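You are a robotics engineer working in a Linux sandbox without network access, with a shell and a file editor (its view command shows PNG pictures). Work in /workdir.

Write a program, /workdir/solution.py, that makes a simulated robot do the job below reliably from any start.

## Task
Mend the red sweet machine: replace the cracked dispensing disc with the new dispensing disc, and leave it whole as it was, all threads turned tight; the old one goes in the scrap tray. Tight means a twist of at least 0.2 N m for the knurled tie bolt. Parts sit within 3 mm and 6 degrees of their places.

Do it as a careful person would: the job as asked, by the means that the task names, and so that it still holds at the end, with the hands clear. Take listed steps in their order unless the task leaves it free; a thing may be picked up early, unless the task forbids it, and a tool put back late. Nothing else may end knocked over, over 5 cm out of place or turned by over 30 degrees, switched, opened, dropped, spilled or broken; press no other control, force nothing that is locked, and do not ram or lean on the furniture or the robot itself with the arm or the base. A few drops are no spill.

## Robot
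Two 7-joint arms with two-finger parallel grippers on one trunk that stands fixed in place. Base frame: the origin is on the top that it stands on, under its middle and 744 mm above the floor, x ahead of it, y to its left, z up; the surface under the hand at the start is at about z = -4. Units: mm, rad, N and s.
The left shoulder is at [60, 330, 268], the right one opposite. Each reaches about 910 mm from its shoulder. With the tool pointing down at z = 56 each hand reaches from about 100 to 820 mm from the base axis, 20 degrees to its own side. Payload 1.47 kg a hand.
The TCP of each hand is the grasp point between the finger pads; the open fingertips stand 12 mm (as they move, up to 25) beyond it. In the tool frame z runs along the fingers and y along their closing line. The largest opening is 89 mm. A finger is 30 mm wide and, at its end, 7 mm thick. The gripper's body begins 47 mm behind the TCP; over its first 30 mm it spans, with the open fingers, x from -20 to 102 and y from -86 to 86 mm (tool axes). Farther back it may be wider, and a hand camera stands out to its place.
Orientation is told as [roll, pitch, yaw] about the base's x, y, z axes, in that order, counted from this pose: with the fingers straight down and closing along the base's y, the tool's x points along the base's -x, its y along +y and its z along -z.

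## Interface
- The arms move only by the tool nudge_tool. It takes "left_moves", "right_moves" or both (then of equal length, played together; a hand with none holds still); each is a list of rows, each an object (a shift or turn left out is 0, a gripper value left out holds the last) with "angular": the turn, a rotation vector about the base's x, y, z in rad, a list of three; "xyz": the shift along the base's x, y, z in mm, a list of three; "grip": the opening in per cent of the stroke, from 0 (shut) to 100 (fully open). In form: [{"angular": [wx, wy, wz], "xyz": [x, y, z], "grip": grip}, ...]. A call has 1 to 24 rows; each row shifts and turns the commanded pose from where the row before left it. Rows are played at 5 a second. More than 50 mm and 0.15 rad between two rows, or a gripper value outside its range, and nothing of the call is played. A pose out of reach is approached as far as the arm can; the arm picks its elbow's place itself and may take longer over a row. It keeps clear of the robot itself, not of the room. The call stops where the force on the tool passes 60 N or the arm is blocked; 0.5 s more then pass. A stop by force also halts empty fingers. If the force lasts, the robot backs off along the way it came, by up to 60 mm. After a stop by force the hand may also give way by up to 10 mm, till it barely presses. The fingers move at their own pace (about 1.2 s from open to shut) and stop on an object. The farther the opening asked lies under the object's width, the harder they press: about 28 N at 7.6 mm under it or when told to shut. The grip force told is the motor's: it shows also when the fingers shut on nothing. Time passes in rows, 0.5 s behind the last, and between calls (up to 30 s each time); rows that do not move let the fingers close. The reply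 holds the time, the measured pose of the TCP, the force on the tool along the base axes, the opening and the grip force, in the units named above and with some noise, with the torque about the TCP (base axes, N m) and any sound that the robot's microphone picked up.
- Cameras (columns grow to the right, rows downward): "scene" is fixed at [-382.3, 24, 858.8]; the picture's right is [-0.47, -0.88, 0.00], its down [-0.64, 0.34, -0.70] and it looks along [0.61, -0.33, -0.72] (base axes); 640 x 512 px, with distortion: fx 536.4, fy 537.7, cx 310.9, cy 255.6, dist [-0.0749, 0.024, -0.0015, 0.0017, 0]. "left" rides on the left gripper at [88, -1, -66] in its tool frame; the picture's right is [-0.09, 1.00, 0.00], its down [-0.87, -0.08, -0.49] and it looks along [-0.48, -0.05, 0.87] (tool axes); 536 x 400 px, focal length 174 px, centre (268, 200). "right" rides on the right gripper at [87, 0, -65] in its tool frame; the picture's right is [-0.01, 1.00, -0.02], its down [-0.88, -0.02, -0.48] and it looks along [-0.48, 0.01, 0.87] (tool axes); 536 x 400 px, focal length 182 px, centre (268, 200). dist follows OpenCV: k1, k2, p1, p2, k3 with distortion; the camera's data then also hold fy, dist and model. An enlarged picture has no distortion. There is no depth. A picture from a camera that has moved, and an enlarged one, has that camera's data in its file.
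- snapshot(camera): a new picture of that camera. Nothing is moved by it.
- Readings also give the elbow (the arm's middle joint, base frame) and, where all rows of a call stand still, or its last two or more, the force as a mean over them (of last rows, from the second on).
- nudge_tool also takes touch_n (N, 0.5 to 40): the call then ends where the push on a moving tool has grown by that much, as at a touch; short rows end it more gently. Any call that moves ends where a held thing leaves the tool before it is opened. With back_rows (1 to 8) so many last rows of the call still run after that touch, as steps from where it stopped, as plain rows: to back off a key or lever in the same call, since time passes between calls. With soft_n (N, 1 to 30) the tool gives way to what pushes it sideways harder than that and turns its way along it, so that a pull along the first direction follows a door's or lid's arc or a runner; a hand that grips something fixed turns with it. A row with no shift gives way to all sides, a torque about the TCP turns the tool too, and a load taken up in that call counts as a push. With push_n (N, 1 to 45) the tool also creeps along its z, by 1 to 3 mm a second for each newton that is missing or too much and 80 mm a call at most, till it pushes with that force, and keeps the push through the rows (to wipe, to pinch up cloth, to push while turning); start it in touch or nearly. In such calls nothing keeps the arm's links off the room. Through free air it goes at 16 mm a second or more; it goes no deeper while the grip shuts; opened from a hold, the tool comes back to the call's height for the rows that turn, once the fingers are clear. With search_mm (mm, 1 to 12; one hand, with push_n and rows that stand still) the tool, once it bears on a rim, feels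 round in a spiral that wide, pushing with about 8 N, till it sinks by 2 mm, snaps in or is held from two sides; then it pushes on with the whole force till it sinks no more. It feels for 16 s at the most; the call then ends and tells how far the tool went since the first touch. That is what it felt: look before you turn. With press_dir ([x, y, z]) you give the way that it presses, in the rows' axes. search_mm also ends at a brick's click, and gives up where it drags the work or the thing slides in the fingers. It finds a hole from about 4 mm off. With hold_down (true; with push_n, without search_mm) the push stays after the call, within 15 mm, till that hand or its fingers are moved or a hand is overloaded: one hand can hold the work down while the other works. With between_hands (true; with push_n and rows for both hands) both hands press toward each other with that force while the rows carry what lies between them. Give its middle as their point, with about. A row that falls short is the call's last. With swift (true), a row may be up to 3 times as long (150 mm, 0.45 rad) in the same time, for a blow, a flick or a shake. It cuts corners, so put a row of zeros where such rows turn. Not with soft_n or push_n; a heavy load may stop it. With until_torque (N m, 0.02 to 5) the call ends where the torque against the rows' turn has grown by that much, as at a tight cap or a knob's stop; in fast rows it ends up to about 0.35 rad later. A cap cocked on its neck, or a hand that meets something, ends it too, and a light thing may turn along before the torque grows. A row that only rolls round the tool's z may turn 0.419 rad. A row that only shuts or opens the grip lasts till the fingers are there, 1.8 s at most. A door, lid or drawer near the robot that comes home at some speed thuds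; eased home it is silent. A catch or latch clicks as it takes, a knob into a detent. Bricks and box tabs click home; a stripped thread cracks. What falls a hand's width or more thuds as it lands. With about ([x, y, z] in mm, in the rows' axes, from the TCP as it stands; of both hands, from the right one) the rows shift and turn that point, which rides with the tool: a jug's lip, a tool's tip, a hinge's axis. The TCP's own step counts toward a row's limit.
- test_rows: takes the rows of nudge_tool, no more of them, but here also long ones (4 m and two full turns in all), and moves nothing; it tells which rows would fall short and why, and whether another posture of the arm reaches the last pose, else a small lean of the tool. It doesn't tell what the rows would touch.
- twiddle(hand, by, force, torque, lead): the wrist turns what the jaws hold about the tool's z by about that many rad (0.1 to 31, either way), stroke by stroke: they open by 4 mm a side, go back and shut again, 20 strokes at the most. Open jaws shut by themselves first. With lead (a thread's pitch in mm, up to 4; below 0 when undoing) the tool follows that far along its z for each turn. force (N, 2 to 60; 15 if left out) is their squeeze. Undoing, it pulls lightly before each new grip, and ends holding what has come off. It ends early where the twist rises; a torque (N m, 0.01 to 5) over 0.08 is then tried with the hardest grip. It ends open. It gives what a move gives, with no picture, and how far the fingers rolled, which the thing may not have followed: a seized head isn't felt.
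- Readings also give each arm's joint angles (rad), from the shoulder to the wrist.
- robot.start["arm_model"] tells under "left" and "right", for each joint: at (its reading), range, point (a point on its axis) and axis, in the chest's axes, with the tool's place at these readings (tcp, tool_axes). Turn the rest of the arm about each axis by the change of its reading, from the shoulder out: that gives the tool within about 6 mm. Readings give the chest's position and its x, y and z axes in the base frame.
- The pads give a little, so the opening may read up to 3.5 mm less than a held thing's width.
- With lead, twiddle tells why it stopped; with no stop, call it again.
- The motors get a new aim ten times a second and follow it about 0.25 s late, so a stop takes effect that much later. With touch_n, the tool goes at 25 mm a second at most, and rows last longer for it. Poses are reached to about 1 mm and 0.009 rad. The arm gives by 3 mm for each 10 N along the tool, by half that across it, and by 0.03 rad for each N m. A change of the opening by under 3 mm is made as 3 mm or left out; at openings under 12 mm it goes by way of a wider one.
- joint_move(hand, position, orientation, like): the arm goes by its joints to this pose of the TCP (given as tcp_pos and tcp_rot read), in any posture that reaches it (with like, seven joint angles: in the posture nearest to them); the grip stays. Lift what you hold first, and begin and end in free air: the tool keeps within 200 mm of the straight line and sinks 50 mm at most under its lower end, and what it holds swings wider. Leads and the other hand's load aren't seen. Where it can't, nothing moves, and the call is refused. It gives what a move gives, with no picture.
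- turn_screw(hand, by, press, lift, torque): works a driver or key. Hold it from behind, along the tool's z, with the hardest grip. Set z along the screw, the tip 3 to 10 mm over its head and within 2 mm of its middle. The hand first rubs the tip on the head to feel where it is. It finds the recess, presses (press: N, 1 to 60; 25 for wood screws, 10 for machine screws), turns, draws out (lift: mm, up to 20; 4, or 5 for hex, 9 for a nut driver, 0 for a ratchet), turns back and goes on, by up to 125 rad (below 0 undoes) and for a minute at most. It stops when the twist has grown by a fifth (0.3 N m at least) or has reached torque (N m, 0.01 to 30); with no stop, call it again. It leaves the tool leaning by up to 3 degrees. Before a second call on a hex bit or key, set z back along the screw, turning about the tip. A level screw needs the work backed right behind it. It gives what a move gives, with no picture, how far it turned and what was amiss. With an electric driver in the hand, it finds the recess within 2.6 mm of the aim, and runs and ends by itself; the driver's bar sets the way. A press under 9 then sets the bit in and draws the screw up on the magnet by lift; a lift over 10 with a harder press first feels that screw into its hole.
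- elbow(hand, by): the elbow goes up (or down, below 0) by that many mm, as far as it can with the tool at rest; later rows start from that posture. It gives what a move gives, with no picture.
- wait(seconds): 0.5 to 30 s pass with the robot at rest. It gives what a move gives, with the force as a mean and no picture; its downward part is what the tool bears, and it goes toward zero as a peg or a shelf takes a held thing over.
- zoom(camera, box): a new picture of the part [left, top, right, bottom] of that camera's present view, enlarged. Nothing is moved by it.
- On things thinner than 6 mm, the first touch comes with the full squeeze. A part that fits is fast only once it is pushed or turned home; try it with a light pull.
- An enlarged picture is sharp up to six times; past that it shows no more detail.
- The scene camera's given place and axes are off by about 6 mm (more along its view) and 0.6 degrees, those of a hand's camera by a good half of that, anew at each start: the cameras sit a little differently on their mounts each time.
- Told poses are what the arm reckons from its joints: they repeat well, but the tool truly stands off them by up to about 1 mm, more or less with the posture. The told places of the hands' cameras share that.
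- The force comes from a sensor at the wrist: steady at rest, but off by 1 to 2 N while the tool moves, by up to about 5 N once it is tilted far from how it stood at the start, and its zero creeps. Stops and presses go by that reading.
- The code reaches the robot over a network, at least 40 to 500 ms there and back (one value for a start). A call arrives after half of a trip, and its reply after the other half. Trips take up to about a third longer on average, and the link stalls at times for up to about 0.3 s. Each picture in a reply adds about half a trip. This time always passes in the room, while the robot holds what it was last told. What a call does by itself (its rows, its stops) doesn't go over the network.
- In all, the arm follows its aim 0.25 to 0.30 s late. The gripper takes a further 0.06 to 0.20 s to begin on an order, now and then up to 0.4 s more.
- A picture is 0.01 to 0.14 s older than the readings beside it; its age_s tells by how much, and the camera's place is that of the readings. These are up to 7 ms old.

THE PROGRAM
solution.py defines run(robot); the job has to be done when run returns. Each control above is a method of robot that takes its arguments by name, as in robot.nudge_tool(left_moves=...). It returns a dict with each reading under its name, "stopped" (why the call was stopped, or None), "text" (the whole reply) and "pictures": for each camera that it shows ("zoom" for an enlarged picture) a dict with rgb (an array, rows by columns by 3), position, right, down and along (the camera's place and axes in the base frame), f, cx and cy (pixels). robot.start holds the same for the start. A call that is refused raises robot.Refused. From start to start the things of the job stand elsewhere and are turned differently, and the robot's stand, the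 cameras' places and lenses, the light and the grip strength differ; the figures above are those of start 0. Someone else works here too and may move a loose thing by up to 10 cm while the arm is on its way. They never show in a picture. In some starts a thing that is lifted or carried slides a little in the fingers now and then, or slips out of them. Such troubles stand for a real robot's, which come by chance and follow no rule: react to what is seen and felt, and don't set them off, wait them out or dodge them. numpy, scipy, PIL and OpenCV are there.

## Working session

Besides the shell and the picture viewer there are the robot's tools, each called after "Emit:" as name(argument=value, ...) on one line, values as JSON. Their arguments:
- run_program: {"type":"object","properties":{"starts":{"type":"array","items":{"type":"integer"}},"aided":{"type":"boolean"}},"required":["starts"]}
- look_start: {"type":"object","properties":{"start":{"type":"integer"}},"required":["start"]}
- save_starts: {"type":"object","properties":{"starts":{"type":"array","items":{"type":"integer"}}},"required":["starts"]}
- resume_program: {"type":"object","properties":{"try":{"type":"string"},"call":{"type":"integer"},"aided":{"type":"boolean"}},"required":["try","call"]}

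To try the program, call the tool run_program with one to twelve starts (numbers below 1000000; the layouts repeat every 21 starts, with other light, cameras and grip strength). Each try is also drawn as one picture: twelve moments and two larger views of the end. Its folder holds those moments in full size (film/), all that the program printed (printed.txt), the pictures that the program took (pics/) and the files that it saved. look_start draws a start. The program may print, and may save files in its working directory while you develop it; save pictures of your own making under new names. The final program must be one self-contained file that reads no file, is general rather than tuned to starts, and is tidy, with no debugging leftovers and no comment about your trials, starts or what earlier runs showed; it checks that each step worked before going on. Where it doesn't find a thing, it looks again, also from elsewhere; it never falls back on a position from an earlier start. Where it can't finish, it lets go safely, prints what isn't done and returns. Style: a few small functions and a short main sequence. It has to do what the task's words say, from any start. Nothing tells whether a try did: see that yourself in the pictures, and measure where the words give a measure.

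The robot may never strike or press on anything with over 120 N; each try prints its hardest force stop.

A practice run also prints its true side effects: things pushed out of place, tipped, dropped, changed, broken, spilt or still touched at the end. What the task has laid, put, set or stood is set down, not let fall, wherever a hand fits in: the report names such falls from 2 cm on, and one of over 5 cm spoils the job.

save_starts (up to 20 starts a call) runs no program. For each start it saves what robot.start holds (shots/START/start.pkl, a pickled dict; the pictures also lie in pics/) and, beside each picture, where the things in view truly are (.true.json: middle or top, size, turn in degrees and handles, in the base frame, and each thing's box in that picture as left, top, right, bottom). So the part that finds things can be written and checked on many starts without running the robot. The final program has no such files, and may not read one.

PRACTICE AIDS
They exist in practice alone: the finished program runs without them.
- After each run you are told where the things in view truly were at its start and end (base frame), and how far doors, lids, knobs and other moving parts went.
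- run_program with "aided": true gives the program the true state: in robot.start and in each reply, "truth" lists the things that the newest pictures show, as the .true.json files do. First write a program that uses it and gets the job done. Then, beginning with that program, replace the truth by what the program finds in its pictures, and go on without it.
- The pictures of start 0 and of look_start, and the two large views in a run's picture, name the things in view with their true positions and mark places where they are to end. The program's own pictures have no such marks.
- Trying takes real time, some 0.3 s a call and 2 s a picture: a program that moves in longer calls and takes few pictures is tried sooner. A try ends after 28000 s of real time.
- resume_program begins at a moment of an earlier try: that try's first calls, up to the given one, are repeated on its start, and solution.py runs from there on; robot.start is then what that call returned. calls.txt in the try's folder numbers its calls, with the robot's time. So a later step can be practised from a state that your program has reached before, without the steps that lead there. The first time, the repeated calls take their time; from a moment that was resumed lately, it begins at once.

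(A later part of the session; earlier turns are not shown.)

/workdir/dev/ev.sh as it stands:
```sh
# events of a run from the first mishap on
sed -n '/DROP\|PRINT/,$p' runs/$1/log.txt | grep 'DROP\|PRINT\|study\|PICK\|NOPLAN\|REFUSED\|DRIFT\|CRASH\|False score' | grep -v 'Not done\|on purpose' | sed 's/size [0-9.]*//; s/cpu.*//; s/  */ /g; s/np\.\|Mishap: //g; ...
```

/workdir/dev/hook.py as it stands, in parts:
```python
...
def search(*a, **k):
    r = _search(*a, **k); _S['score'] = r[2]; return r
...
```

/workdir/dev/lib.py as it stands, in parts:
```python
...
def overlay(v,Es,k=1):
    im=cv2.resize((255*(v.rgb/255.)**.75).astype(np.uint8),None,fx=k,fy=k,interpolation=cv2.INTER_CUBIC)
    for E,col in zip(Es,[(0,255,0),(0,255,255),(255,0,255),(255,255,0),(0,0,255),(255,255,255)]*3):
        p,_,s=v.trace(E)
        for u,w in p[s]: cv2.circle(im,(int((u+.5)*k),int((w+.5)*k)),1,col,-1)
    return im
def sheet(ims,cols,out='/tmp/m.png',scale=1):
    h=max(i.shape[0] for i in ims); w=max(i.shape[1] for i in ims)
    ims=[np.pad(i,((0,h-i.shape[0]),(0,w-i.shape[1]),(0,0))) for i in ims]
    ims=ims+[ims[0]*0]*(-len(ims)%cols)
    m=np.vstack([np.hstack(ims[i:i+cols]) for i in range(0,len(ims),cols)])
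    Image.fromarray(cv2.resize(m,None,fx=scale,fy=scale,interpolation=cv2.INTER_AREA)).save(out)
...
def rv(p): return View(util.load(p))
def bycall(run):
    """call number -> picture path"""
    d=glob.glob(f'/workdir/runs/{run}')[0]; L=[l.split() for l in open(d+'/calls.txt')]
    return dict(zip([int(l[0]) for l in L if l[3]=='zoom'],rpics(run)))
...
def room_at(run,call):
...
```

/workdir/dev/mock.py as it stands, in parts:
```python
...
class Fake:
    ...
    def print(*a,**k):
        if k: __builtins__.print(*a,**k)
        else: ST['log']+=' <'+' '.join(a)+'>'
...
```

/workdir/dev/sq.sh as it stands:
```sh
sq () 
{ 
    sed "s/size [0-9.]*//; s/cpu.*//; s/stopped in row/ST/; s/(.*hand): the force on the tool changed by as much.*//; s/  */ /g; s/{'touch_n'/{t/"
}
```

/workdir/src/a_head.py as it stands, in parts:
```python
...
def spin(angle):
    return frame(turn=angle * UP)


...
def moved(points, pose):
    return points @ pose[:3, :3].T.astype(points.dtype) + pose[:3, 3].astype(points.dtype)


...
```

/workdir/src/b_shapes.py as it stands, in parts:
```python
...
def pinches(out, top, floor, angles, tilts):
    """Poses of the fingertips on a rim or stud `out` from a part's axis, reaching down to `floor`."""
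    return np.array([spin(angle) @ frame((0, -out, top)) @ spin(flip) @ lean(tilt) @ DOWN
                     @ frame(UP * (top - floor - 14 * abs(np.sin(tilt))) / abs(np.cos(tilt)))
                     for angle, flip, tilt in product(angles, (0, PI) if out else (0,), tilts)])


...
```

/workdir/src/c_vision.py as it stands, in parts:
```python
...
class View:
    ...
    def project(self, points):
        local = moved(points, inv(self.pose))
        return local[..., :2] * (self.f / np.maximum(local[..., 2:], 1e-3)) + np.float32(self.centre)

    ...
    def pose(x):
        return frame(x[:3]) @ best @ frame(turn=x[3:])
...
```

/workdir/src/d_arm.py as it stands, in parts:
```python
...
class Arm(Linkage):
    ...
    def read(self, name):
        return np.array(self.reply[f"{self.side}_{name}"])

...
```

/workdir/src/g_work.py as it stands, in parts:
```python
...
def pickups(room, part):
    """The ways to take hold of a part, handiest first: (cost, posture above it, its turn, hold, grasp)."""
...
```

Emit:
run_program(starts=[138,139,140,141,142,143,144,145,146,25,40,106])

```text
start 138: the program ran to its end; ended at 791 s after 346 calls; force stops 1, the hardest at 60 N; side effects: none; picture: runs/035_start138/film.png
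truly, at the start (base frame, mm): sweet machine body middle [474.0, -196.0, 55.0], turned -13.0 degrees; new dispensing disc middle [643.0, -360.0, 11.0], turned -13.0 degrees; brush plate middle [476.0, -187.0, 109.0], turned -13.0 degrees; globe collar middle [476.0, -187.0, 100.0], turned -13.0 degrees; sweet machine globe middle [476.0, -187.0, 151.0], turned -13.0 degrees; sweet machine lid middle [476.0, -187.0, 207.0], turned -13.0 degrees; knurled tie bolt middle [476.0, -187.0, 171.0], turned -13.0 degrees; cracked dispensing disc middle [476.0, -187.0, 97.0], turned -13.0 degrees; gum scrap top [882.0, -245.0, 0.0], turned -12.0 degrees; leaflet middle [429.0, 101.0, 136.0], turned -6.0 degrees
truly, at the end (base frame, mm): sweet machine body middle [474.0, -196.0, 55.0], turned -13.0 degrees; new dispensing disc middle [476.0, -188.0, 97.0], turned -13.0 degrees; brush plate middle [477.0, -187.0, 109.0], turned -14.0 degrees; globe collar middle [477.0, -188.0, 100.0], turned -17.0 degrees; sweet machine globe middle [477.0, -188.0, 151.0], turned -15.0 degrees; sweet machine lid middle [477.0, -187.0, 207.0], turned -15.0 degrees; knurled tie bolt middle [476.0, -187.0, 171.0], turned -115.0 degrees; cracked dispensing disc middle [883.0, -247.0, 15.0], turned -32.0 degrees; gum scrap top [883.0, -245.0, 0.0], turned -12.0 degrees; leaflet middle [429.0, 101.0, 136.0], turned -6.0 degrees
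Mishap: stopped in row 1 (right hand): the force on the tool passed its limit at 60 N (the readings are from after the stop); the commanded pose is now the measured one.
Mishap: the cracked disc slipped out of the fingers.
calls 346 t 790.8 cpu 118

start 139: the program ran to its end; ended at 1559 s after 611 calls; force stops 0; side effects: none; picture: runs/035_start139/film.png
truly, at the start (base frame, mm): sweet machine body middle [181.0, -147.0, 49.0], turned -174.0 degrees; brush plate middle [182.0, -156.0, 102.0], turned -174.0 degrees; globe collar middle [182.0, -156.0, 92.0], turned -174.0 degrees; sweet machine globe middle [182.0, -156.0, 142.0], turned -174.0 degrees; sweet machine lid middle [182.0, -156.0, 197.0], turned -174.0 degrees; knurled tie bolt middle [182.0, -156.0, 161.0], turned -174.0 degrees; cracked dispensing disc middle [182.0, -156.0, 90.0], turned -174.0 degrees; gum scrap top [227.0, -381.0, -5.0], turned -86.0 degrees; scrap tray middle [227.0, -381.0, 6.0], turned -86.0 degrees
truly, at the end (base frame, mm): sweet machine body middle [176.0, -149.0, 49.0], turned -174.0 degrees; new dispensing disc middle [177.0, -158.0, 90.0], turned -55.0 degrees; brush plate middle [177.0, -157.0, 102.0], turned -173.0 degrees; globe collar middle [177.0, -157.0, 92.0], turned -168.0 degrees; sweet machine globe middle [178.0, -157.0, 142.0], turned 159.0 degrees; sweet machine lid middle [178.0, -158.0, 197.0], turned -173.0 degrees; knurled tie bolt middle [177.0, -157.0, 161.0], turned -145.0 degrees; cracked dispensing disc middle [228.0, -382.0, 10.0], turned 154.0 degrees; gum scrap top [227.0, -381.0, -5.0], turned -86.0 degrees; scrap tray middle [227.0, -381.0, 6.0], turned -86.0 degrees; leaflet middle [349.0, 304.0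, 125.0], turned -72.0 degrees
Mishap: the globe slipped out of the fingers.
Mishap: the globe is lost.
calls 596 t 1559.3 cpu 515

start 140: the program ran to its end; ended at 622 s after 307 calls; force stops 0; side effects: none; picture: runs/035_start140/film.png
truly, at the start (base frame, mm): sweet machine body middle [617.0, -235.0, 54.0], turned 7.0 degrees; new dispensing disc middle [722.0, -409.0, 9.0], turned -75.0 degrees; brush plate middle [615.0, -227.0, 109.0], turned 7.0 degrees; globe collar middle [615.0, -227.0, 99.0], turned 7.0 degrees; sweet machine globe middle [615.0, -227.0, 151.0], turned 7.0 degrees; sweet machine lid middle [615.0, -227.0, 207.0], turned 7.0 degrees; knurled tie bolt middle [615.0, -227.0, 171.0], turned 7.0 degrees; cracked dispensing disc middle [615.0, -227.0, 96.0], turned 7.0 degrees; gum scrap top [869.0, -231.0, -2.0], turned -16.0 degrees; leaflet middle [352.0, 84.0, 127.0], turned -3.0 degrees
truly, at the end (base frame, mm): sweet machine body middle [616.0, -235.0, 54.0], turned 7.0 degrees; new dispensing disc middle [614.0, -227.0, 96.0], turned 127.0 degrees; brush plate middle [615.0, -226.0, 109.0], turned 6.0 degrees; globe collar middle [615.0, -227.0, 99.0], turned 9.0 degrees; sweet machine globe middle [615.0, -227.0, 151.0], turned 6.0 degrees; sweet machine lid middle [615.0, -227.0, 207.0], turned 7.0 degrees; knurled tie bolt middle [615.0, -227.0, 171.0], turned 69.0 degrees; cracked dispensing disc middle [870.0, -229.0, 13.0], turned -18.0 degrees; gum scrap top [869.0, -231.0, -2.0], turned -16.0 degrees; leaflet middle [352.0, 84.0, 127.0], turned -3.0 degrees; bolt stand middle [834.0, -367.0, 25.0], turned -46.0 degrees; scrap tray middle [869.0, -231.0, 9.0], turned -16.0 degrees
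calls 307 t 622.2 cpu 81

start 141: the program ran to its end; ended at 685 s after 331 calls; force stops 0; side effects: none; picture: runs/035_start141/film.png
truly, at the start (base frame, mm): sweet machine body middle [424.0, -326.0, 46.0], turned 15.0 degrees; new dispensing disc middle [458.0, -61.0, 4.0], turned 16.0 degrees; brush plate middle [422.0, -318.0, 98.0], turned 15.0 degrees; globe collar middle [422.0, -318.0, 89.0], turned 15.0 degrees; sweet machine globe middle [422.0, -318.0, 138.0], turned 15.0 degrees; sweet machine lid middle [422.0, -318.0, 191.0], turned 15.0 degrees; knurled tie bolt middle [422.0, -318.0, 157.0], turned 15.0 degrees; cracked dispensing disc middle [422.0, -318.0, 87.0], turned 15.0 degrees; gum scrap top [351.0, 75.0, -5.0], turned 82.0 degrees; scrap tray middle [351.0, 75.0, 6.0], turned 82.0 degrees; leaflet middle [84.0, -633.0, 118.0], turned 76.0 degrees
truly, at the end (base frame, mm): sweet machine body middle [420.0, -321.0, 46.0], turned 13.0 degrees; new dispensing disc middle [418.0, -313.0, 87.0], turned 12.0 degrees; brush plate middle [418.0, -313.0, 98.0], turned 13.0 degrees; globe collar middle [418.0, -313.0, 89.0], turned 11.0 degrees; sweet machine globe middle [419.0, -313.0, 138.0], turned 13.0 degrees; sweet machine lid middle [418.0, -313.0, 191.0], turned 15.0 degrees; knurled tie bolt middle [418.0, -313.0, 157.0], turned 157.0 degrees; cracked dispensing disc middle [352.0, 77.0, 9.0], turned 62.0 degrees; gum scrap top [351.0, 75.0, -5.0], turned 82.0 degrees
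calls 331 t 684.7 cpu 90

start 142: the program ran to its end; ended at 638 s after 339 calls; force stops 0; side effects: none; picture: runs/035_start142/film.png
truly, at the start (base frame, mm): sweet machine body middle [157.0, -112.0, 49.0], turned -164.0 degrees; new dispensing disc middle [132.0, -443.0, 7.0], turned 117.0 degrees; brush plate middle [160.0, -120.0, 101.0], turned -164.0 degrees; globe collar middle [160.0, -120.0, 92.0], turned -164.0 degrees; sweet machine globe middle [160.0, -120.0, 141.0], turned -164.0 degrees; sweet machine lid middle [160.0, -120.0, 195.0], turned -164.0 degrees; knurled tie bolt middle [160.0, -120.0, 160.0], turned -164.0 degrees; cracked dispensing disc middle [160.0, -120.0, 90.0], turned -164.0 degrees; gum scrap top [235.0, -595.0, -3.0], turned -85.0 degrees; leaflet middle [467.0, -66.0, 128.0], turned -75.0 degrees; scrap tray middle [235.0, -595.0, 9.0], turned -85.0 degrees
truly, at the end (base frame, mm): sweet machine body middle [153.0, -113.0, 49.0], turned -166.0 degrees; new dispensing disc middle [156.0, -121.0, 90.0], turned -165.0 degrees; brush plate middle [155.0, -121.0, 101.0], turned -166.0 degrees; globe collar middle [156.0, -121.0, 92.0], turned -167.0 degrees; sweet machine globe middle [155.0, -121.0, 141.0], turned -167.0 degrees; sweet machine lid middle [156.0, -121.0, 195.0], turned -167.0 degrees; knurled tie bolt middle [155.0, -121.0, 160.0], turned -148.0 degrees; cracked dispensing disc middle [236.0, -594.0, 11.0], turned 15.0 degrees; gum scrap top [236.0, -595.0, -3.0], turned -85.0 degrees; leaflet middle [467.0, -66.0, 128.0], turned -75.0 degrees
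calls 339 t 638.1 cpu 86

start 143: the program ran to its end; ended at 739 s after 349 calls; force stops 0; side effects: none; picture: runs/035_start143/film.png
truly, at the start (base frame, mm): sweet machine body middle [121.0, -116.0, 45.0], turned 94.0 degrees; new dispensing disc middle [319.0, -41.0, 4.0], turned -55.0 degrees; brush plate middle [113.0, -116.0, 96.0], turned 94.0 degrees; globe collar middle [113.0, -116.0, 87.0], turned 94.0 degrees; sweet machine globe middle [113.0, -116.0, 135.0], turned 94.0 degrees; sweet machine lid middle [113.0, -116.0, 187.0], turned 94.0 degrees; knurled tie bolt middle [113.0, -116.0, 153.0], turned 94.0 degrees; cracked dispensing disc middle [113.0, -116.0, 85.0], turned 94.0 degrees; gum scrap top [307.0, 216.0, -6.0], turned 37.0 degrees; bolt stand middle [506.0, 62.0, 23.0], turned 99.0 degrees
truly, at the end (base frame, mm): sweet machine body middle [121.0, -116.0, 45.0], turned 95.0 degrees; new dispensing disc middle [113.0, -116.0, 85.0], turned -146.0 degrees; brush plate middle [113.0, -116.0, 96.0], turned 96.0 degrees; globe collar middle [113.0, -116.0, 87.0], turned 96.0 degrees; sweet machine globe middle [113.0, -117.0, 135.0], turned 90.0 degrees; sweet machine lid middle [112.0, -117.0, 187.0], turned 90.0 degrees; knurled tie bolt middle [113.0, -117.0, 153.0], turned -148.0 degrees; cracked dispensing disc middle [307.0, 216.0, 8.0], turned -4.0 degrees; gum scrap top [307.0, 216.0, -6.0], turned 37.0 degrees
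calls 349 t 738.5 cpu 82

start 144: the program ran to its end; ended at 633 s after 346 calls; force stops 0; side effects: none; picture: runs/035_start144/film.png
truly, at the start (base frame, mm): sweet machine body middle [475.0, -179.0, 49.0], turned -27.0 degrees; new dispensing disc middle [630.0, -341.0, 8.0], turned 105.0 degrees; brush plate middle [478.0, -172.0, 100.0], turned -27.0 degrees; globe collar middle [478.0, -172.0, 91.0], turned -27.0 degrees; sweet machine globe middle [478.0, -172.0, 139.0], turned -27.0 degrees; sweet machine lid middle [478.0, -172.0, 191.0], turned -27.0 degrees; knurled tie bolt middle [478.0, -172.0, 157.0], turned -27.0 degrees; cracked dispensing disc middle [478.0, -172.0, 89.0], turned -27.0 degrees; gum scrap top [663.0, -179.0, -1.0], turned -101.0 degrees; leaflet middle [353.0, 91.0, 125.0], turned -20.0 degrees
truly, at the end (base frame, mm): sweet machine body middle [475.0, -177.0, 49.0], turned -24.0 degrees; new dispensing disc middle [479.0, -169.0, 89.0], turned 95.0 degrees; brush plate middle [479.0, -169.0, 100.0], turned -23.0 degrees; globe collar middle [478.0, -169.0, 91.0], turned -27.0 degrees; sweet machine globe middle [479.0, -169.0, 139.0], turned -27.0 degrees; sweet machine lid middle [479.0, -169.0, 191.0], turned -29.0 degrees; knurled tie bolt middle [479.0, -169.0, 157.0], turned -142.0 degrees; cracked dispensing disc middle [662.0, -186.0, 12.0], turned -42.0 degrees; gum scrap top [663.0, -179.0, -1.0], turned -101.0 degrees; leaflet middle [353.0, 91.0, 125.0], turned -20.0 degrees; scrap tray middle [663.0, -179.0, 10.0], turned -101.0 degrees
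calls 346 t 632.6 cpu 89

start 145: the program ran to its end; ended at 2202 s after 758 calls; force stops 0; side effects: none; picture: runs/035_start145/film.png
truly, at the start (base frame, mm): sweet machine body middle [28.0, -169.0, 48.0], turned -138.0 degrees; new dispensing disc middle [-83.0, -407.0, 6.0], turned 111.0 degrees; brush plate middle [33.0, -175.0, 98.0], turned -138.0 degrees; globe collar middle [33.0, -175.0, 89.0], turned -138.0 degrees; sweet machine globe middle [33.0, -175.0, 137.0], turned -138.0 degrees; sweet machine lid middle [33.0, -175.0, 190.0], turned -138.0 degrees; knurled tie bolt middle [33.0, -175.0, 156.0], turned -138.0 degrees; cracked dispensing disc middle [33.0, -175.0, 87.0], turned -138.0 degrees; gum scrap top [130.0, -609.0, -4.0], turned -72.0 degrees; leaflet middle [325.0, -18.0, 126.0], turned -91.0 degrees
truly, at the end (base frame, mm): sweet machine body middle [28.0, -169.0, 48.0], turned -138.0 degrees; new dispensing disc middle [-83.0, -407.0, 6.0], turned 111.0 degrees; brush plate middle [33.0, -175.0, 98.0], turned -138.0 degrees; globe collar middle [69.0, -23.0, 50.0], turned 75.0 degrees; sweet machine globe middle [336.0, -375.0, 33.0], turned 123.0 degrees; sweet machine lid middle [-164.0, -160.0, 11.0], turned -81.0 degrees; knurled tie bolt middle [-145.0, -73.0, 2.0], turned -77.0 degrees; cracked dispensing disc middle [33.0, -175.0, 87.0], turned -138.0 degrees; gum scrap top [130.0, -609.0, -4.0], turned -72.0 degrees; bolt stand middle [-62.0, -679.0, 26.0], turned 56.0 degrees
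Mishap: the collar slipped out of the fingers.
Mishap: the collar slipped out of the fingers.
Mishap: the collar slipped out of the fingers.
CRASH RuntimeError('budget')
calls 751 t 2202.2 cpu 1041

start 146: the program ran to its end; ended at 655 s after 322 calls; force stops 0; side effects: none; picture: runs/035_start146/film.png
truly, at the start (base frame, mm): sweet machine body middle [421.0, -130.0, 45.0], turned 108.0 degrees; new dispensing disc middle [401.0, 27.0, 4.0], turned -138.0 degrees; brush plate middle [413.0, -133.0, 96.0], turned 108.0 degrees; globe collar middle [413.0, -133.0, 87.0], turned 108.0 degrees; sweet machine globe middle [413.0, -133.0, 135.0], turned 108.0 degrees; sweet machine lid middle [413.0, -133.0, 187.0], turned 108.0 degrees; knurled tie bolt middle [413.0, -133.0, 154.0], turned 108.0 degrees; cracked dispensing disc middle [413.0, -133.0, 85.0], turned 108.0 degrees; gum scrap top [262.0, 149.0, -6.0], turned 88.0 degrees
truly, at the end (base frame, mm): sweet machine body middle [421.0, -130.0, 45.0], turned 108.0 degrees; new dispensing disc middle [413.0, -132.0, 85.0], turned -133.0 degrees; brush plate middle [413.0, -133.0, 96.0], turned 108.0 degrees; globe collar middle [413.0, -132.0, 87.0], turned 109.0 degrees; sweet machine globe middle [413.0, -132.0, 135.0], turned 107.0 degrees; sweet machine lid middle [413.0, -132.0, 187.0], turned 108.0 degrees; knurled tie bolt middle [413.0, -133.0, 154.0], turned -142.0 degrees; cracked dispensing disc middle [263.0, 152.0, 8.0], turned 147.0 degrees; gum scrap top [262.0, 150.0, -6.0], turned 88.0 degrees
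calls 322 t 654.8 cpu 89

start 25: the program ran to its end; ended at 655 s after 333 calls; force stops 0; side effects: none; picture: runs/035_start25/film.png
truly, at the start (base frame, mm): sweet machine body middle [142.0, 101.0, 50.0], turned -77.0 degrees; new dispensing disc middle [152.0, -156.0, 9.0], turned -51.0 degrees; brush plate middle [150.0, 103.0, 100.0], turned -77.0 degrees; globe collar middle [150.0, 103.0, 91.0], turned -77.0 degrees; sweet machine globe middle [150.0, 103.0, 139.0], turned -77.0 degrees; sweet machine lid middle [150.0, 103.0, 190.0], turned -77.0 degrees; knurled tie bolt middle [150.0, 103.0, 157.0], turned -77.0 degrees; cracked dispensing disc middle [150.0, 103.0, 89.0], turned -77.0 degrees; gum scrap top [302.0, -361.0, -1.0], turned -72.0 degrees; leaflet middle [463.0, 207.0, 139.0], turned -67.0 degrees
truly, at the end (base frame, mm): sweet machine body middle [142.0, 103.0, 50.0], turned -82.0 degrees; new dispensing disc middle [150.0, 105.0, 89.0], turned 158.0 degrees; brush plate middle [150.0, 105.0, 100.0], turned -81.0 degrees; globe collar middle [150.0, 104.0, 91.0], turned -80.0 degrees; sweet machine globe middle [150.0, 104.0, 139.0], turned -82.0 degrees; sweet machine lid middle [150.0, 104.0, 190.0], turned -77.0 degrees; knurled tie bolt middle [149.0, 104.0, 157.0], turned -168.0 degrees; cracked dispensing disc middle [303.0, -363.0, 12.0], turned -112.0 degrees; gum scrap top [302.0, -361.0, -1.0], turned -72.0 degrees; leaflet middle [463.0, 207.0, 139.0], turned -67.0 degrees
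Mishap: the lid slipped out of the fingers.
calls 333 t 654.7 cpu 97

start 40: the program ran to its end; ended at 800 s after 437 calls; force stops 0; side effects: none; picture: runs/035_start40/film.png
truly, at the start (base frame, mm): sweet machine body middle [28.0, -169.0, 48.0], turned -138.0 degrees; new dispensing disc middle [-83.0, -407.0, 6.0], turned 111.0 degrees; brush plate middle [33.0, -175.0, 98.0], turned -138.0 degrees; globe collar middle [33.0, -175.0, 89.0], turned -138.0 degrees; sweet machine globe middle [33.0, -175.0, 137.0], turned -138.0 degrees; sweet machine lid middle [33.0, -175.0, 190.0], turned -138.0 degrees; knurled tie bolt middle [33.0, -175.0, 156.0], turned -138.0 degrees; cracked dispensing disc middle [33.0, -175.0, 87.0], turned -138.0 degrees; gum scrap top [130.0, -609.0, -4.0], turned -72.0 degrees; leaflet middle [325.0, -18.0, 126.0], turned -91.0 degrees
truly, at the end (base frame, mm): sweet machine body middle [28.0, -169.0, 48.0], turned -138.0 degrees; new dispensing disc middle [33.0, -175.0, 87.0], turned -18.0 degrees; brush plate middle [34.0, -176.0, 98.0], turned -138.0 degrees; globe collar middle [34.0, -175.0, 89.0], turned -161.0 degrees; sweet machine globe middle [34.0, -175.0, 137.0], turned -140.0 degrees; sweet machine lid middle [33.0, -176.0, 190.0], turned -135.0 degrees; knurled tie bolt middle [34.0, -175.0, 156.0], turned 127.0 degrees; cracked dispensing disc middle [129.0, -610.0, 10.0], turned 48.0 degrees; gum scrap top [130.0, -609.0, -4.0], turned -72.0 degrees; leaflet middle [325.0, -18.0, 126.0], turned -91.0 degrees
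Mishap: the collar is not where it should be.
calls 434 t 799.6 cpu 105

start 106: the program ran to its end; ended at 668 s after 350 calls; force stops 0; side effects: none; picture: runs/035_start106/film.png
truly, at the start (base frame, mm): sweet machine body middle [440.0, -162.0, 54.0], turned 131.0 degrees; new dispensing disc middle [291.0, -65.0, 9.0], turned -139.0 degrees; brush plate middle [434.0, -168.0, 108.0], turned 131.0 degrees; globe collar middle [434.0, -168.0, 99.0], turned 131.0 degrees; sweet machine globe middle [434.0, -168.0, 150.0], turned 131.0 degrees; sweet machine lid middle [434.0, -168.0, 206.0], turned 131.0 degrees; knurled tie bolt middle [434.0, -168.0, 170.0], turned 131.0 degrees; cracked dispensing disc middle [434.0, -168.0, 96.0], turned 131.0 degrees; gum scrap top [139.0, 87.0, -2.0], turned 140.0 degrees
truly, at the end (base frame, mm): sweet machine body middle [440.0, -162.0, 54.0], turned 131.0 degrees; new dispensing disc middle [434.0, -167.0, 96.0], turned 131.0 degrees; brush plate middle [433.0, -168.0, 108.0], turned 131.0 degrees; globe collar middle [433.0, -168.0, 99.0], turned 132.0 degrees; sweet machine globe middle [433.0, -168.0, 150.0], turned 129.0 degrees; sweet machine lid middle [433.0, -168.0, 206.0], turned 136.0 degrees; knurled tie bolt middle [433.0, -168.0, 170.0], turned 87.0 degrees; cracked dispensing disc middle [142.0, 89.0, 13.0], turned -154.0 degrees; gum scrap top [139.0, 87.0, -2.0], turned 140.0 degrees; label feeder middle [-379.0, 552.0, 29.0], turned 132.0 degrees
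Mishap: the globe slipped out of the fingers.
calls 350 t 667.7 cpu 110
```

```bash
cd /workdir; source dev/sq.sh; echo == 138; grep -B7 -A2 -m1 "PRINT" runs/035_start138/log.txt | sq | cut -c1-170; echo == 145; bash dev/ev.sh 035_start145 32; echo == 139; bash dev/ev.sh 035_start139 40 | cut -c1-80
```

```text
== 138
109 253.6 measure lid True score 0.60 [ 348.36 -336.41 -4.73] yaw -0.0 moved [ 0.29 -0.15 -0.59] 
109 253.6 ===== take_off globe
110 259.4 . joint r [ 0.29 -0.31 0.01 2.08 0. 1.37 1.35] > [ 429.7 -213.1 323.7] F [-0.3 0.2 0.1] T [ 0. -0.07 0.02] w 39.6 
111 259.4 measure globe True score 0.32 [ 475.2 -185.92 106.09] yaw -0.0 moved [ 0. 0.58 -1.28] 
112 262.4 . nudge r 3r [ -0.7 0.5 -94.8] 0.00 > [ 428.3 -212.6 228.6] F [-0.1 0.1 0. ] T [ 0.03 -0.01 0.03] w 23.8 
113 264.5 . nudge r 6r [ 0.7 -0. -21.7] 0.00 {t: 4} > [ 429.6 -212.9 207.2] F [-0.1 -0.1 0.5] T [ 0.04 -0.02 0.03] w 23.8 
114 266.8 . nudge r 1r [0. 0. 0.] 0.00 > [ 429.3 -213. 206.8] F [-0.3 0.1 0.4] T [-0.02 0. 0.03] w 4.0 ST 1 (right hand): the force on the tool passed its limit at 60 N (
114 266.8 PRINT Mishap: ST 1 (right hand): the force on the tool passed its limit at 60 N (the readings are from after the stop); the commanded pose is now the measured o
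115 268.3 . nudge r 1r [0. 0. 0.] 0.00 > [ 429.2 -213. 206.9] F [-0.3 0.3 0.1] T [-0.02 -0.05 0.03] w 24.1 
116 269.8 . nudge r 3r [ 0. 0. 40.] 0.00 > [ 429. -212.7 247.5] F [-0.2 0.3 0. ] T [-0.01 -0.03 0.01] w 24.1 
== 145
339.1 PRINT the collar slipped out of the fingers.
394.6 study collar wide 0.30 close 0.34 tilt 0 (False_, False) 
413.7 PRINT the collar slipped out of the fingers.
471.2 study collar wide 0.31 close 0.33 tilt 0 (False_, False) 
490.1 study collar wide 0.35 close 0.14 tilt 22 (True_, False) 
525.5 study collar wide 0.26 close 0.34 tilt 0 (False_, False) 
552.1 PRINT the collar slipped out of the fingers.
588.7 study collar wide 0.26 close 0.26 tilt 71 (True_, False) 
623.0 study collar wide 0.28 close 0.40 tilt 90 (True_, False) 
623.0 NOPLAN collar
707.5 study collar wide 0.32 close 0.40 tilt 90 (True_, False) 
707.5 NOPLAN collar
788.7 study collar wide 0.29 close 0.28 tilt 90 (True_, False) 
813.8 study collar wide 0.29 close 0.30 tilt 90 (True_, False) 
853.6 study collar wide 0.28 close 0.12 tilt 16 (True_, False) 
952.0 study collar wide 0.29 close 0.25 tilt 97 (True_, False) 
969.2 study collar wide 0.32 close 0.00 tilt 72 (True_, False) 
1038.8 study collar wide 0.49 close 0.19 tilt 48 (True_, False) 
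1063.6 study collar wide 0.62 close 0.28 tilt 57 (True_, False) 
1110.2 REFUSED joint_move [ 0.97 -1.32 0.17 3.01 0.02 1.68 -0.58] [ 120.53 -253.97 171.05] it found no way there; nothing moved
1115.4 study collar wide 0.28 close 0.41 tilt 53 (True_, False) 
1115.4 NOPLAN collar
1171.3 study collar wide 0.30 close 0.14 tilt 118 (True_, False) 
1238.6 study collar wide 0.26 close 0.12 tilt 14 (True_, False) 
1311.5 study collar wide 0.28 close 0.30 tilt 90 (True_, False) 
1336.5 study collar wide 0.30 close 0.38 tilt 90 (True_, False) 
1336.5 NOPLAN collar
1395.6 study collar wide 0.26 close 0.42 tilt 91 (True_, False) 
1395.6 NOPLAN collar
1457.3 study collar wide 0.27 close 0.39 tilt 90 (True_, False) 
1457.3 NOPLAN collar
1532.5 study collar wide 0.35 close 0.23 tilt 72 (True_, False) 
== 139
264.4 PRINT the globe slipped out of the fingers.
274.3 REFUSED joint_move [ 1.92 -1.31 0.06 2.92 0.01 1.8 -0.17] [ 31.05 -251.84 
274.3 REFUSED joint_move [ 0.54 -1.25 0. 2.9 0.01 1.76 0.02] [ 139.19 -280.82 20
297.2 REFUSED joint_move [-0.48 -1.3 0.03 2.92 0.04 1.8 0.05] [ 139.19 -359.98 2
305.2 study globe wide 0.18 close 0.17 tilt 33 (True_, False) 
353.0 study globe wide 0.23 close 0.13 tilt 41 (True_, False) 
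397.5 study globe wide 0.22 close 0.14 tilt 59 (True_, False) 
445.2 study globe wide 0.18 close 0.13 tilt 28 (True_, False) 
494.4 study globe wide 0.21 close 0.21 tilt 72 (True_, False) 
541.7 study globe wide 0.24 close 0.18 tilt 63 (True_, False) 
584.3 study globe wide 0.21 close 0.10 tilt 60 (True_, False) 
631.0 study globe wide 0.20 close 0.12 tilt 38 (True_, False) 
680.1 study globe wide 0.24 close 0.12 tilt 53 (True_, False) 
739.5 study globe wide 0.24 close 0.12 tilt 59 (True_, False) 
800.2 study globe wide 0.23 close 0.11 tilt 59 (True_, False) 
850.5 study globe wide 0.18 close 0.14 tilt 85 (True_, False) 
895.5 study globe wide 0.19 close 0.15 tilt 77 (True_, False) 
945.1 study globe wide 0.22 close 0.17 tilt 66 (True_, False) 
945.1 PRINT the globe is lost.
991.5 study globe wide 0.18 close 0.16 tilt 84 (True_, False) 
1040.0 study globe wide 0.18 close 0.26 tilt 8 (True_, False) 
1061.5 PICK askew globe 17.840050885294975 
```

View /workdir/runs/035_start145/film.png

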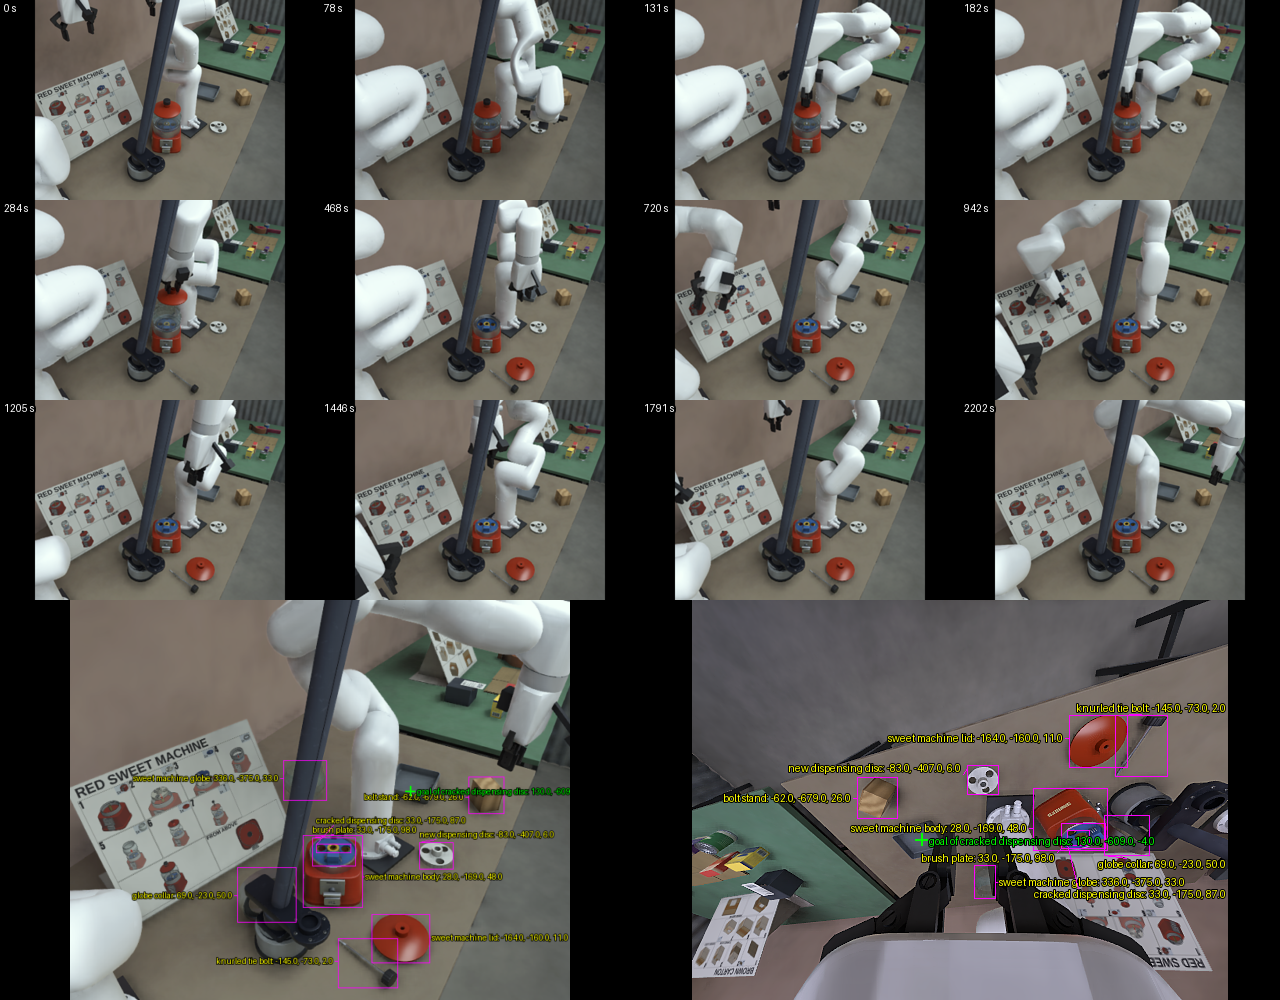

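```bash
cd /workdir && source dev/sq.sh; grep -B6 "PRINT Mishap" runs/035_start145/log.txt | sq | cut -c1-230; echo == 40;  grep -B14 "PRINT Mishap" runs/035_start40/log.txt | sq | cut -c1-170; bash dev/ev.sh 035_start40
```

```text
174 331.5 measure collar True score 0.50 [ 33.3 -174.87 73.51] yaw -137.4 moved [ 0.31 0.47 -1.28] 
175 333.5 . nudge r 3r [ -0. 0.5 -94.5] -0.00 > [ 74.9 -151.4 142. ] F [-0.2 -0.6 0.2] T [ 0.11 -0.04 0. ] w 28.9 
176 335.4 . nudge r 6r [ 0.3 -0.1 -22.1] 0.00 {t: 4} > [ 74.6 -150.8 119.9] F [ 0. -0.6 -0.4] T [ 0.07 -0.03 0. ] w 28.9 
177 336.9 . nudge r 1r [0. 0. 0.] 0.00 > [ 75. -151.3 119.6] F [ 2.1 -1.8 0.4] T [ 0.1 -0.05 0.19] w 16.3 
178 337.8 . nudge r 1r [ 0. 0. 10.] 0.00 > [ 75.6 -154. 127. ] F [ 1.2 -4.2 -3.4] T [ 0. -0.15 0.23] w 16.0 
179 339.1 . nudge r 8r [ -0.6 2.7 107.6] -0.00 > [ 74.4 -150.3 177.7] F [ 0.2 -0.8 -0.1] T [ 0.12 0.01 -0.01] w 0.0 ST 4 (right hand): the held thing left the tool; the commanded pose is now the measured one 
179 339.1 PRINT Mishap: the collar slipped out of the fingers.
--
206 406.0 measure collar True score 0.42 [ 33. -174.43 74.07] yaw -137.5 moved [ 0.22 -0.14 -0.02] 
207 408.0 . nudge r 3r [ 0.3 -0.3 -92.9] 0.01 > [ -6.9 -200.6 142.4] F [ 0.4 -0.5 0. ] T [ 0.06 0.04 -0.01] w 28.9 
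208 409.9 . nudge r 6r [ -0.3 0. -22. ] -0.01 {t: 4} > [ -6.7 -201. 120.7] F [ 0. -0.3 -0.4] T [ 0.03 -0.03 0.01] w 28.9 
209 411.5 . nudge r 1r [0. 0. 0.] 0.00 > [ -6.9 -201.2 120.7] F [-0.7 -1.9 0. ] T [ 0.06 0.05 -0.09] w 15.6 
210 412.4 . nudge r 1r [ 0. 0. 10.] 0.00 > [ -5.3 -202.5 128.7] F [ 1.4 -4.5 -3.9] T [-0.09 0.02 -0.11] w 15.2 
211 413.7 . nudge r 8r [ -1.6 1.3 107. ] -0.00 > [ -8.2 -200. 177.8] F [ 0.2 -0.5 -0.1] T [ 0.07 0.01 -0.01] w 0.0 ST 4 (right hand): the held thing left the tool; the commanded pose is now the measured one 
211 413.7 PRINT Mishap: the collar slipped out of the fingers.
--
261 544.1 . nudge r 6r [ 0.2 0.2 -22.4] -0.00 {t: 4} > [ 62.1 -137.4 119.9] F [ 0.1 -0.6 0.1] T [0.08 0.01 0.01] w 28.9 
262 545.6 . nudge r 1r [0. 0. 0.] 0.00 > [ 63.2 -137.2 119.8] F [4.6 0.5 0.3] T [ 0.06 -0.06 0.31] w 16.3 
263 546.5 . nudge r 1r [ 0. 0. 10.] 0.00 > [ 64. -139.3 127.6] F [ 7.4 -0.7 -4.3] T [ 0.08 -0.28 0.35] w 15.6 
264 548.8 . nudge r 8r [ -0.8 2.1 107.2] 0.00 > [ 62. -134.8 237.3] F [ 0.1 -0.7 -3.3] T [ 0.2 -0.12 0.03] w 14.4 
265 552.1 . joint r [ 1.46 -0.94 0.03 2.87 -0.06 0.93 0.29] > [ 95.8 -48.1 220.5] F [-0.2 -0.3 -0.6] T [ 0.01 -0.04 0. ] w 0.0 stopped (right hand): the held thing left the tool; the commanded pose is now the measured one thud
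265 552.1 . dev 1.29 [-0.15 -0.3 0.44 0.16 -0.07 0.07 1.29] [-39.95 -36. 18.23]
265 552.1 PRINT Mishap: the collar slipped out of the fingers.
== 40
172 312.3 . joint r [ 1.41 -0.85 0.28 2.66 -0. 1.52 2.34] > [ 63.1 -138.2 234.3] F [-0.1 0.1 0.1] T [-0.02 -0.01 0.01] w 23.9 
173 312.3 measure collar True score 0.48 [ 31.49 -174.63 73.37] yaw -138.2 moved [-0.93 1.01 0.16] 
174 314.1 . nudge r 3r [ -1.3 1.3 -92.3] 0.00 > [ 61.3 -136.7 142.5] F [-0.3 -0.2 -0.6] T [ 0.01 -0.05 0.02] w 29.9 
175 315.9 . nudge r 6r [ 0.5 -0.2 -22.5] 0.00 {t: 4} > [ 62.3 -136.6 120. ] F [-0.2 -0.1 0.1] T [ 0.01 -0.04 0.02] w 29.9 
176 317.4 . nudge r 1r [0. 0. 0.] 0.00 > [ 62.7 -136.9 119.9] F [ 2.2 -0.9 0.8] T [-0.01 -0.07 0.22] w 16.9 
177 318.2 . nudge r 1r [ 0. 0. 10.] 0.00 > [ 63.6 -138.8 127.1] F [ 3.6 -2.4 -1.9] T [-0.02 -0.16 0.26] w 16.4 
178 320.4 . nudge r 8r [ -0.9 1.9 107.8] -0.00 > [ 61.3 -134.9 238.1] F [ 0. -0.1 -1.6] T [ 0.05 -0.07 0.01] w 14.0 
179 325.5 . joint r [ 1.15 -0.68 -0.02 2.68 0.3 1.04 -1.29] > [141.1 -32.4 228.4] F [ 0.2 0.2 -1.6] T [-0.06 0.08 0.03] w 14.0 
180 327.0 . joint r [ 1.67 -0.13 -0.31 2.43 0.36 0.84 -1.73] > [ 91.4 75.3 153.4] F [-0.3 0.1 -1.3] T [-0.08 -0.01 0.01] w 14.0 
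181 328.2 . nudge r 3r [ -1. 0.2 -69.8] 0.01 > [89.8 75.5 83.4] F [-0.1 0.4 -1. ] T [-0.14 -0.01 0.04] w 14.0 
182 332.1 . nudge r 24r [ 0. 0. -70.3] 0.00 {t: 3} > [90.4 76.1 43.1] F [-0.3 0.7 -0.1] T [ 0.04 -0.09 0.03] w 14.0 ST 16 
183 333.3 . nudge r 1r [0. 0. 0.] 0.00 > [90.4 76. 43.1] F [-0.2 0.2 0.1] T [-0.04 -0.03 0.01] w 29.1 
184 334.7 . nudge r 4r [ 0. 0.1 110. ] 0.00 > [ 90.1 75.5 153.3] F [-0.3 0.3 -0.2] T [-0.05 -0.04 0.01] w 29.1 
185 334.7 measure collar False score 0.16 [100.22 122.74 -7.92] yaw 69.6 moved [0. 0. 0.] 
185 334.7 PRINT Mishap: the collar is not where it should be.
334.7 PRINT the collar is not where it should be.
370.0 study collar wide 0.45 close 0.44 tilt 0 (False_, False) 
478.6 REFUSED joint_move [ 0.24 -0.77 -0.22 2.67 0.08 1.73 -2.69] [ 191.99 -292.15 226.31] it found no way there; nothing moved
670.5 DRIFT 3 gap -5 [ 1.08 -1.37 0.37 2.8 0.37 1.69 1.52] [ 1.08 -1.36 0.36 2.79 0.36 1.69 1.52]
679.4 DRIFT 1 gap -7 [ 1.08 -1.37 0.37 2.8 0.37 1.69 1.53] [ 1.08 -1.37 0.37 2.8 0.37 1.69 1.52]
688.4 DRIFT 4 gap -6 [ 1.08 -1.38 0.37 2.81 0.37 1.69 1.52] [ 1.08 -1.37 0.36 2.8 0.37 1.69 1.52]
697.4 DRIFT 3 gap -5 [ 1.08 -1.37 0.37 2.8 0.37 1.69 1.53] [ 1.07 -1.36 0.37 2.8 0.37 1.69 1.52]
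705.7 DRIFT 3 gap -4 [ 1.08 -1.37 0.37 2.8 0.37 1.69 1.52] [ 1.08 -1.36 0.36 2.8 0.37 1.69 1.52]
714.1 DRIFT 2 gap -7 [ 1.08 -1.37 0.37 2.8 0.37 1.69 1.53] [ 1.07 -1.37 0.37 2.8 0.37 1.69 1.52]
722.6 DRIFT 2 gap -8 [ 1.08 -1.38 0.37 2.81 0.37 1.69 1.53] [ 1.08 -1.37 0.37 2.81 0.37 1.69 1.53]
733.3 DRIFT 2 gap -4 [ 1.08 -1.36 0.37 2.81 0.37 1.68 1.53] [ 1.09 -1.36 0.36 2.81 0.37 1.68 1.52]
743.7 DRIFT 2 gap -4 [ 1.08 -1.37 0.38 2.81 0.37 1.68 1.53] [ 1.08 -1.36 0.37 2.81 0.37 1.68 1.52]
754.8 DRIFT 2 gap -5 [ 1.09 -1.37 0.37 2.81 0.37 1.68 1.53] [ 1.09 -1.36 0.37 2.81 0.37 1.68 1.53]
765.7 DRIFT 2 gap -5 [ 1.08 -1.38 0.38 2.81 0.37 1.68 1.53] [ 1.08 -1.37 0.37 2.81 0.37 1.68 1.53]
776.8 DRIFT 0 gap -5 [ 1.09 -1.37 0.37 2.81 0.37 1.68 1.53] [ 1.09 -1.37 0.38 2.81 0.37 1.68 1.53]
```

```bash
cd /workdir && cat > dev/picks.py <<'E'
import glob,re,sys,numpy as np
name=sys.argv[1]
for d in sorted(sum([glob.glob('/workdir/runs/'+p) for p in sys.argv[2:]],[]),key=lambda d:int(d.split('start')[1])%21):
    L=open(d+'/log.txt').read().split('\n'); out=[]
    for i,l in enumerate(L[:-6]):
        if f'measure {name} True' in l and 'touch_n' in L[i+2] and '1r [0. 0. 0.]' in L[i+3]:
            A=lambda l:[np.array(a.split(),float) for a in re.findall(r'\[([^\]]*)\]',l)]; w=lambda l:(re.findall(r' w (\S+)',l) or ['-'])[0]
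            size=re.search(r'size (\S+)',l).group(1); p=A(l)[0]; g=A(L[i+3])
            if 'nudge' not in L[i+4]: continue
            out.append(f"r{np.hypot(*(g[1]-p)[:2]):.1f} h{g[1][2]-p[2]:.1f} T{g[3][2]:.2f} F{A(L[i+4])[2][2]:.1f} w {w(L[i+3])} {w(L[i+4])} {w(L[i+5])}")
    if out: print(d.split('/')[-1].replace('_start','/'),size,' | '.join(out[:2]))
E
python3 dev/picks.py collar '030_*' '035_*' '025_start40' '024_start19' '02[45]_start61'
```

```text
030/126 0.945 r46.8 h42.5 T-0.03 F-1.1 w 16.8 16.8 16.8 | r46.3 h42.3 T-0.03 F-0.6 w 16.8 16.8 16.8
030/127 1.037 r51.4 h45.2 T0.01 F-1.6 w 18.0 18.0 18.0 | r51.1 h45.2 T0.00 F-2.0 w 18.4 18.4 18.4
035/106 1.040 r51.3 h44.7 T0.00 F-0.9 w 18.0 18.0 18.0 | r52.2 h45.6 T0.01 F-0.1 w 18.0 18.0 18.0
030/128 1.029 r51.3 h44.5 T-0.03 F-1.9 w 18.0 18.0 18.0 | r51.4 h44.9 T-0.01 F-2.2 w 18.0 18.0 18.0
030/129 1.003 r49.7 h44.7 T0.03 F-3.5 w 18.0 18.0 18.0 | r49.5 h44.4 T-0.02 F-3.4 w 18.0 18.0 18.0
030/130 0.957 r46.7 h43.2 T-0.01 F-0.8 w 17.1 17.1 17.1 | r47.5 h43.1 T0.00 F-1.2 w 17.1 17.1 17.1
035/25 0.958 r46.8 h43.0 T-0.02 F-3.3 w 17.3 17.3 17.3 | r47.0 h43.0 T0.00 F-3.2 w 17.3 17.3 17.3
030/131 0.944 r46.1 h43.0 T-0.02 F-0.9 w 17.2 17.2 17.2 | r46.7 h42.6 T-0.01 F-0.8 w 17.2 17.2 17.2
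030/132 0.961 r47.6 h43.0 T-0.02 F-1.4 w 17.3 17.3 17.3 | r47.6 h44.4 T-0.04 F-1.5 w 17.3 17.3 17.3
030/133 1.002 r49.2 h44.1 T0.01 F-1.5 w 17.6 17.6 17.6 | r49.5 h43.6 T0.01 F-1.0 w 17.2 17.2 17.2
030/134 1.026 r50.9 h44.1 T-0.02 F-1.6 w 18.1 18.1 18.1 | r50.3 h44.1 T0.00 F-1.9 w 18.1 18.1 18.1
030/135 1.019 r50.0 h43.9 T-0.06 F-1.9 w 17.6 17.6 17.6 | r49.9 h44.4 T0.00 F-1.3 w 17.6 17.6 17.6
030/136 0.999 r49.8 h44.2 T0.02 F-1.3 w 17.6 17.6 17.6 | r49.9 h44.7 T0.01 F-1.0 w 17.6 17.6 17.6
030/137 1.021 r51.2 h44.8 T-0.01 F-0.4 w 18.0 18.0 18.0 | r50.4 h44.4 T0.01 F-0.2 w 17.6 17.6 17.6
035/138 1.034 r51.1 h44.6 T0.03 F-1.5 w 18.0 18.0 18.0 | r52.0 h45.3 T0.03 F-1.5 w 17.6 17.6 17.6
035/139 1.007 r50.4 h44.7 T0.02 F-1.6 w 18.0 18.0 18.0 | r49.4 h44.1 T0.06 F-2.0 w 17.7 17.7 17.7
035/140 1.050 r51.4 h45.1 T0.00 F-0.9 w 18.0 18.0 18.0 | r51.7 h43.3 T0.01 F-0.9 w 17.7 17.7 17.7
035/141 0.985 r48.6 h44.0 T-0.03 F-1.6 w 17.6 17.6 17.6 | r48.4 h43.6 T-0.01 F-1.3 w 17.6 17.6 17.6
035/142 0.992 r48.8 h43.1 T0.01 F-2.4 w 17.7 17.7 17.7 | r49.3 h45.0 T-0.01 F-2.5 w 17.7 17.7 17.7
035/143 0.966 r47.7 h43.4 T0.01 F-1.9 w 17.1 17.1 17.1 | r47.6 h43.2 T0.01 F-2.1 w 17.1 17.1 17.1
035/144 0.967 r47.9 h42.9 T0.11 F-1.3 w 17.1 17.1 17.1 | r49.0 h43.2 T0.00 F-0.8 w 16.7 16.3 16.3
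035/145 0.964 r47.9 h46.1 T0.19 F-3.4 w 16.3 16.0 0.0 | r48.0 h46.6 T-0.09 F-3.9 w 15.6 15.2 0.0
035/40 0.974 r49.0 h46.5 T0.22 F-1.9 w 16.9 16.4 14.0 | r48.2 h43.8 T-0.01 F-1.3 w 16.9 16.9 16.9Traceback (most recent call last):
  File "/workdir/dev/picks.py", line 8, in <module>
    size=re.search(r'size (\S+)',l).group(1); p=A(l)[0]; g=A(L[i+3])
                                                ~^^^
  File "/workdir/dev/picks.py", line 7, in <lambda>
    A=lambda l:[np.array(a.split(),float) for a in re.findall(r'\[([^\]]*)\]',l)]; w=lambda l:(re.findall(r' w (\S+)',l) or ['-'])[0]
                ~~~~~~~~^^^^^^^^^^^^^^^^^
ValueError: could not convert string to float: '73.0,'
```

```bash
cd /workdir && python3 - <<'E' 2>&1 | grep -v -e Gimbal -e "^  "
exec(open('/workdir/dev/lib.py').read())
ims=[]
for run,call in ('035_start145',174),('035_start40',173):
    room=room_at(run,call); v=rv(bycall(run)[call]); v.pose=v.pose@room.arm.camera_fix; c=room.collar
    im=overlay(v,[],1)
    for a in (-2.6,-2.3,-1.9,-1.5,-1.1,0,1.1,1.5,1.9,2.3,2.6):
        P=moved(np.array([(-15,-37.5,19),(15,-37.5,19),(15,-29.5,19),(-15,-29.5,19.)]),c.pose@spin(a)); cv2.polylines(im,[v.project(P).astype(np.int32)],True,(0,255,0) if abs(a) in(1.5,1.9,2.3) else (255,255,0),1)
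    ims.append(im)
    for tilt in 0,.1,-.1:
        ok=[]
        for a in np.arange(-3.1,3.15,.2):
            c.holds=[(17,pinches(49.5,33,19,[a],[tilt]))]; W=pickups(room,c)
            if W: ok.append(f"{a:.1f}:{W[0][0]:.1f}")
        print(run,tilt,*ok)
print(im.shape); sheet(ims,2,scale=560/im.shape[1])
E
```

```text
035_start145 0 -1.3:4.3 -1.1:3.9 -0.9:3.5 -0.7:3.5 -0.5:3.9 -0.3:3.9 -0.1:3.8 0.1:4.4 0.3:5.4
035_start145 0.1 -2.1:6.1 -1.9:4.2 -1.7:3.9 -1.5:4.0 -1.3:4.0 -1.1:3.4 -0.9:3.1 -0.7:3.9 -0.5:3.8 -0.3:4.3 -0.1:4.4 0.1:4.6 0.3:4.4 0.5:4.7 0.7:5.4
035_start145 -0.1 -2.1:4.8 -1.9:4.9 -1.7:4.4 -1.5:4.4 -1.3:4.1 -1.1:3.6 -0.9:3.7 -0.7:4.0 -0.5:4.0 -0.3:3.8 -0.1:3.8 0.1:3.6 0.3:4.0 0.5:4.4 0.7:4.6 0.9:4.8
035_start40 0 -1.3:4.3 -1.1:4.1 -0.9:3.9 -0.7:3.8 -0.5:3.8 -0.3:3.8 -0.1:3.9 0.1:4.5 0.3:5.2
035_start40 0.1 -1.9:4.3 -1.7:4.0 -1.5:3.9 -1.3:3.7 -1.1:3.7 -0.9:3.5 -0.7:3.2 -0.5:4.3 -0.3:4.5 -0.1:4.4 0.1:4.6 0.3:5.6 0.5:5.4 0.7:5.6 0.9:5.5
035_start40 -0.1 -1.9:4.7 -1.7:4.5 -1.5:4.5 -1.3:4.6 -1.1:3.9 -0.9:3.7 -0.7:4.2 -0.5:3.6 -0.3:3.7 -0.1:3.4 0.1:3.6 0.3:3.9 0.5:4.1 0.7:4.7 0.9:4.8
(400, 536, 3)
```

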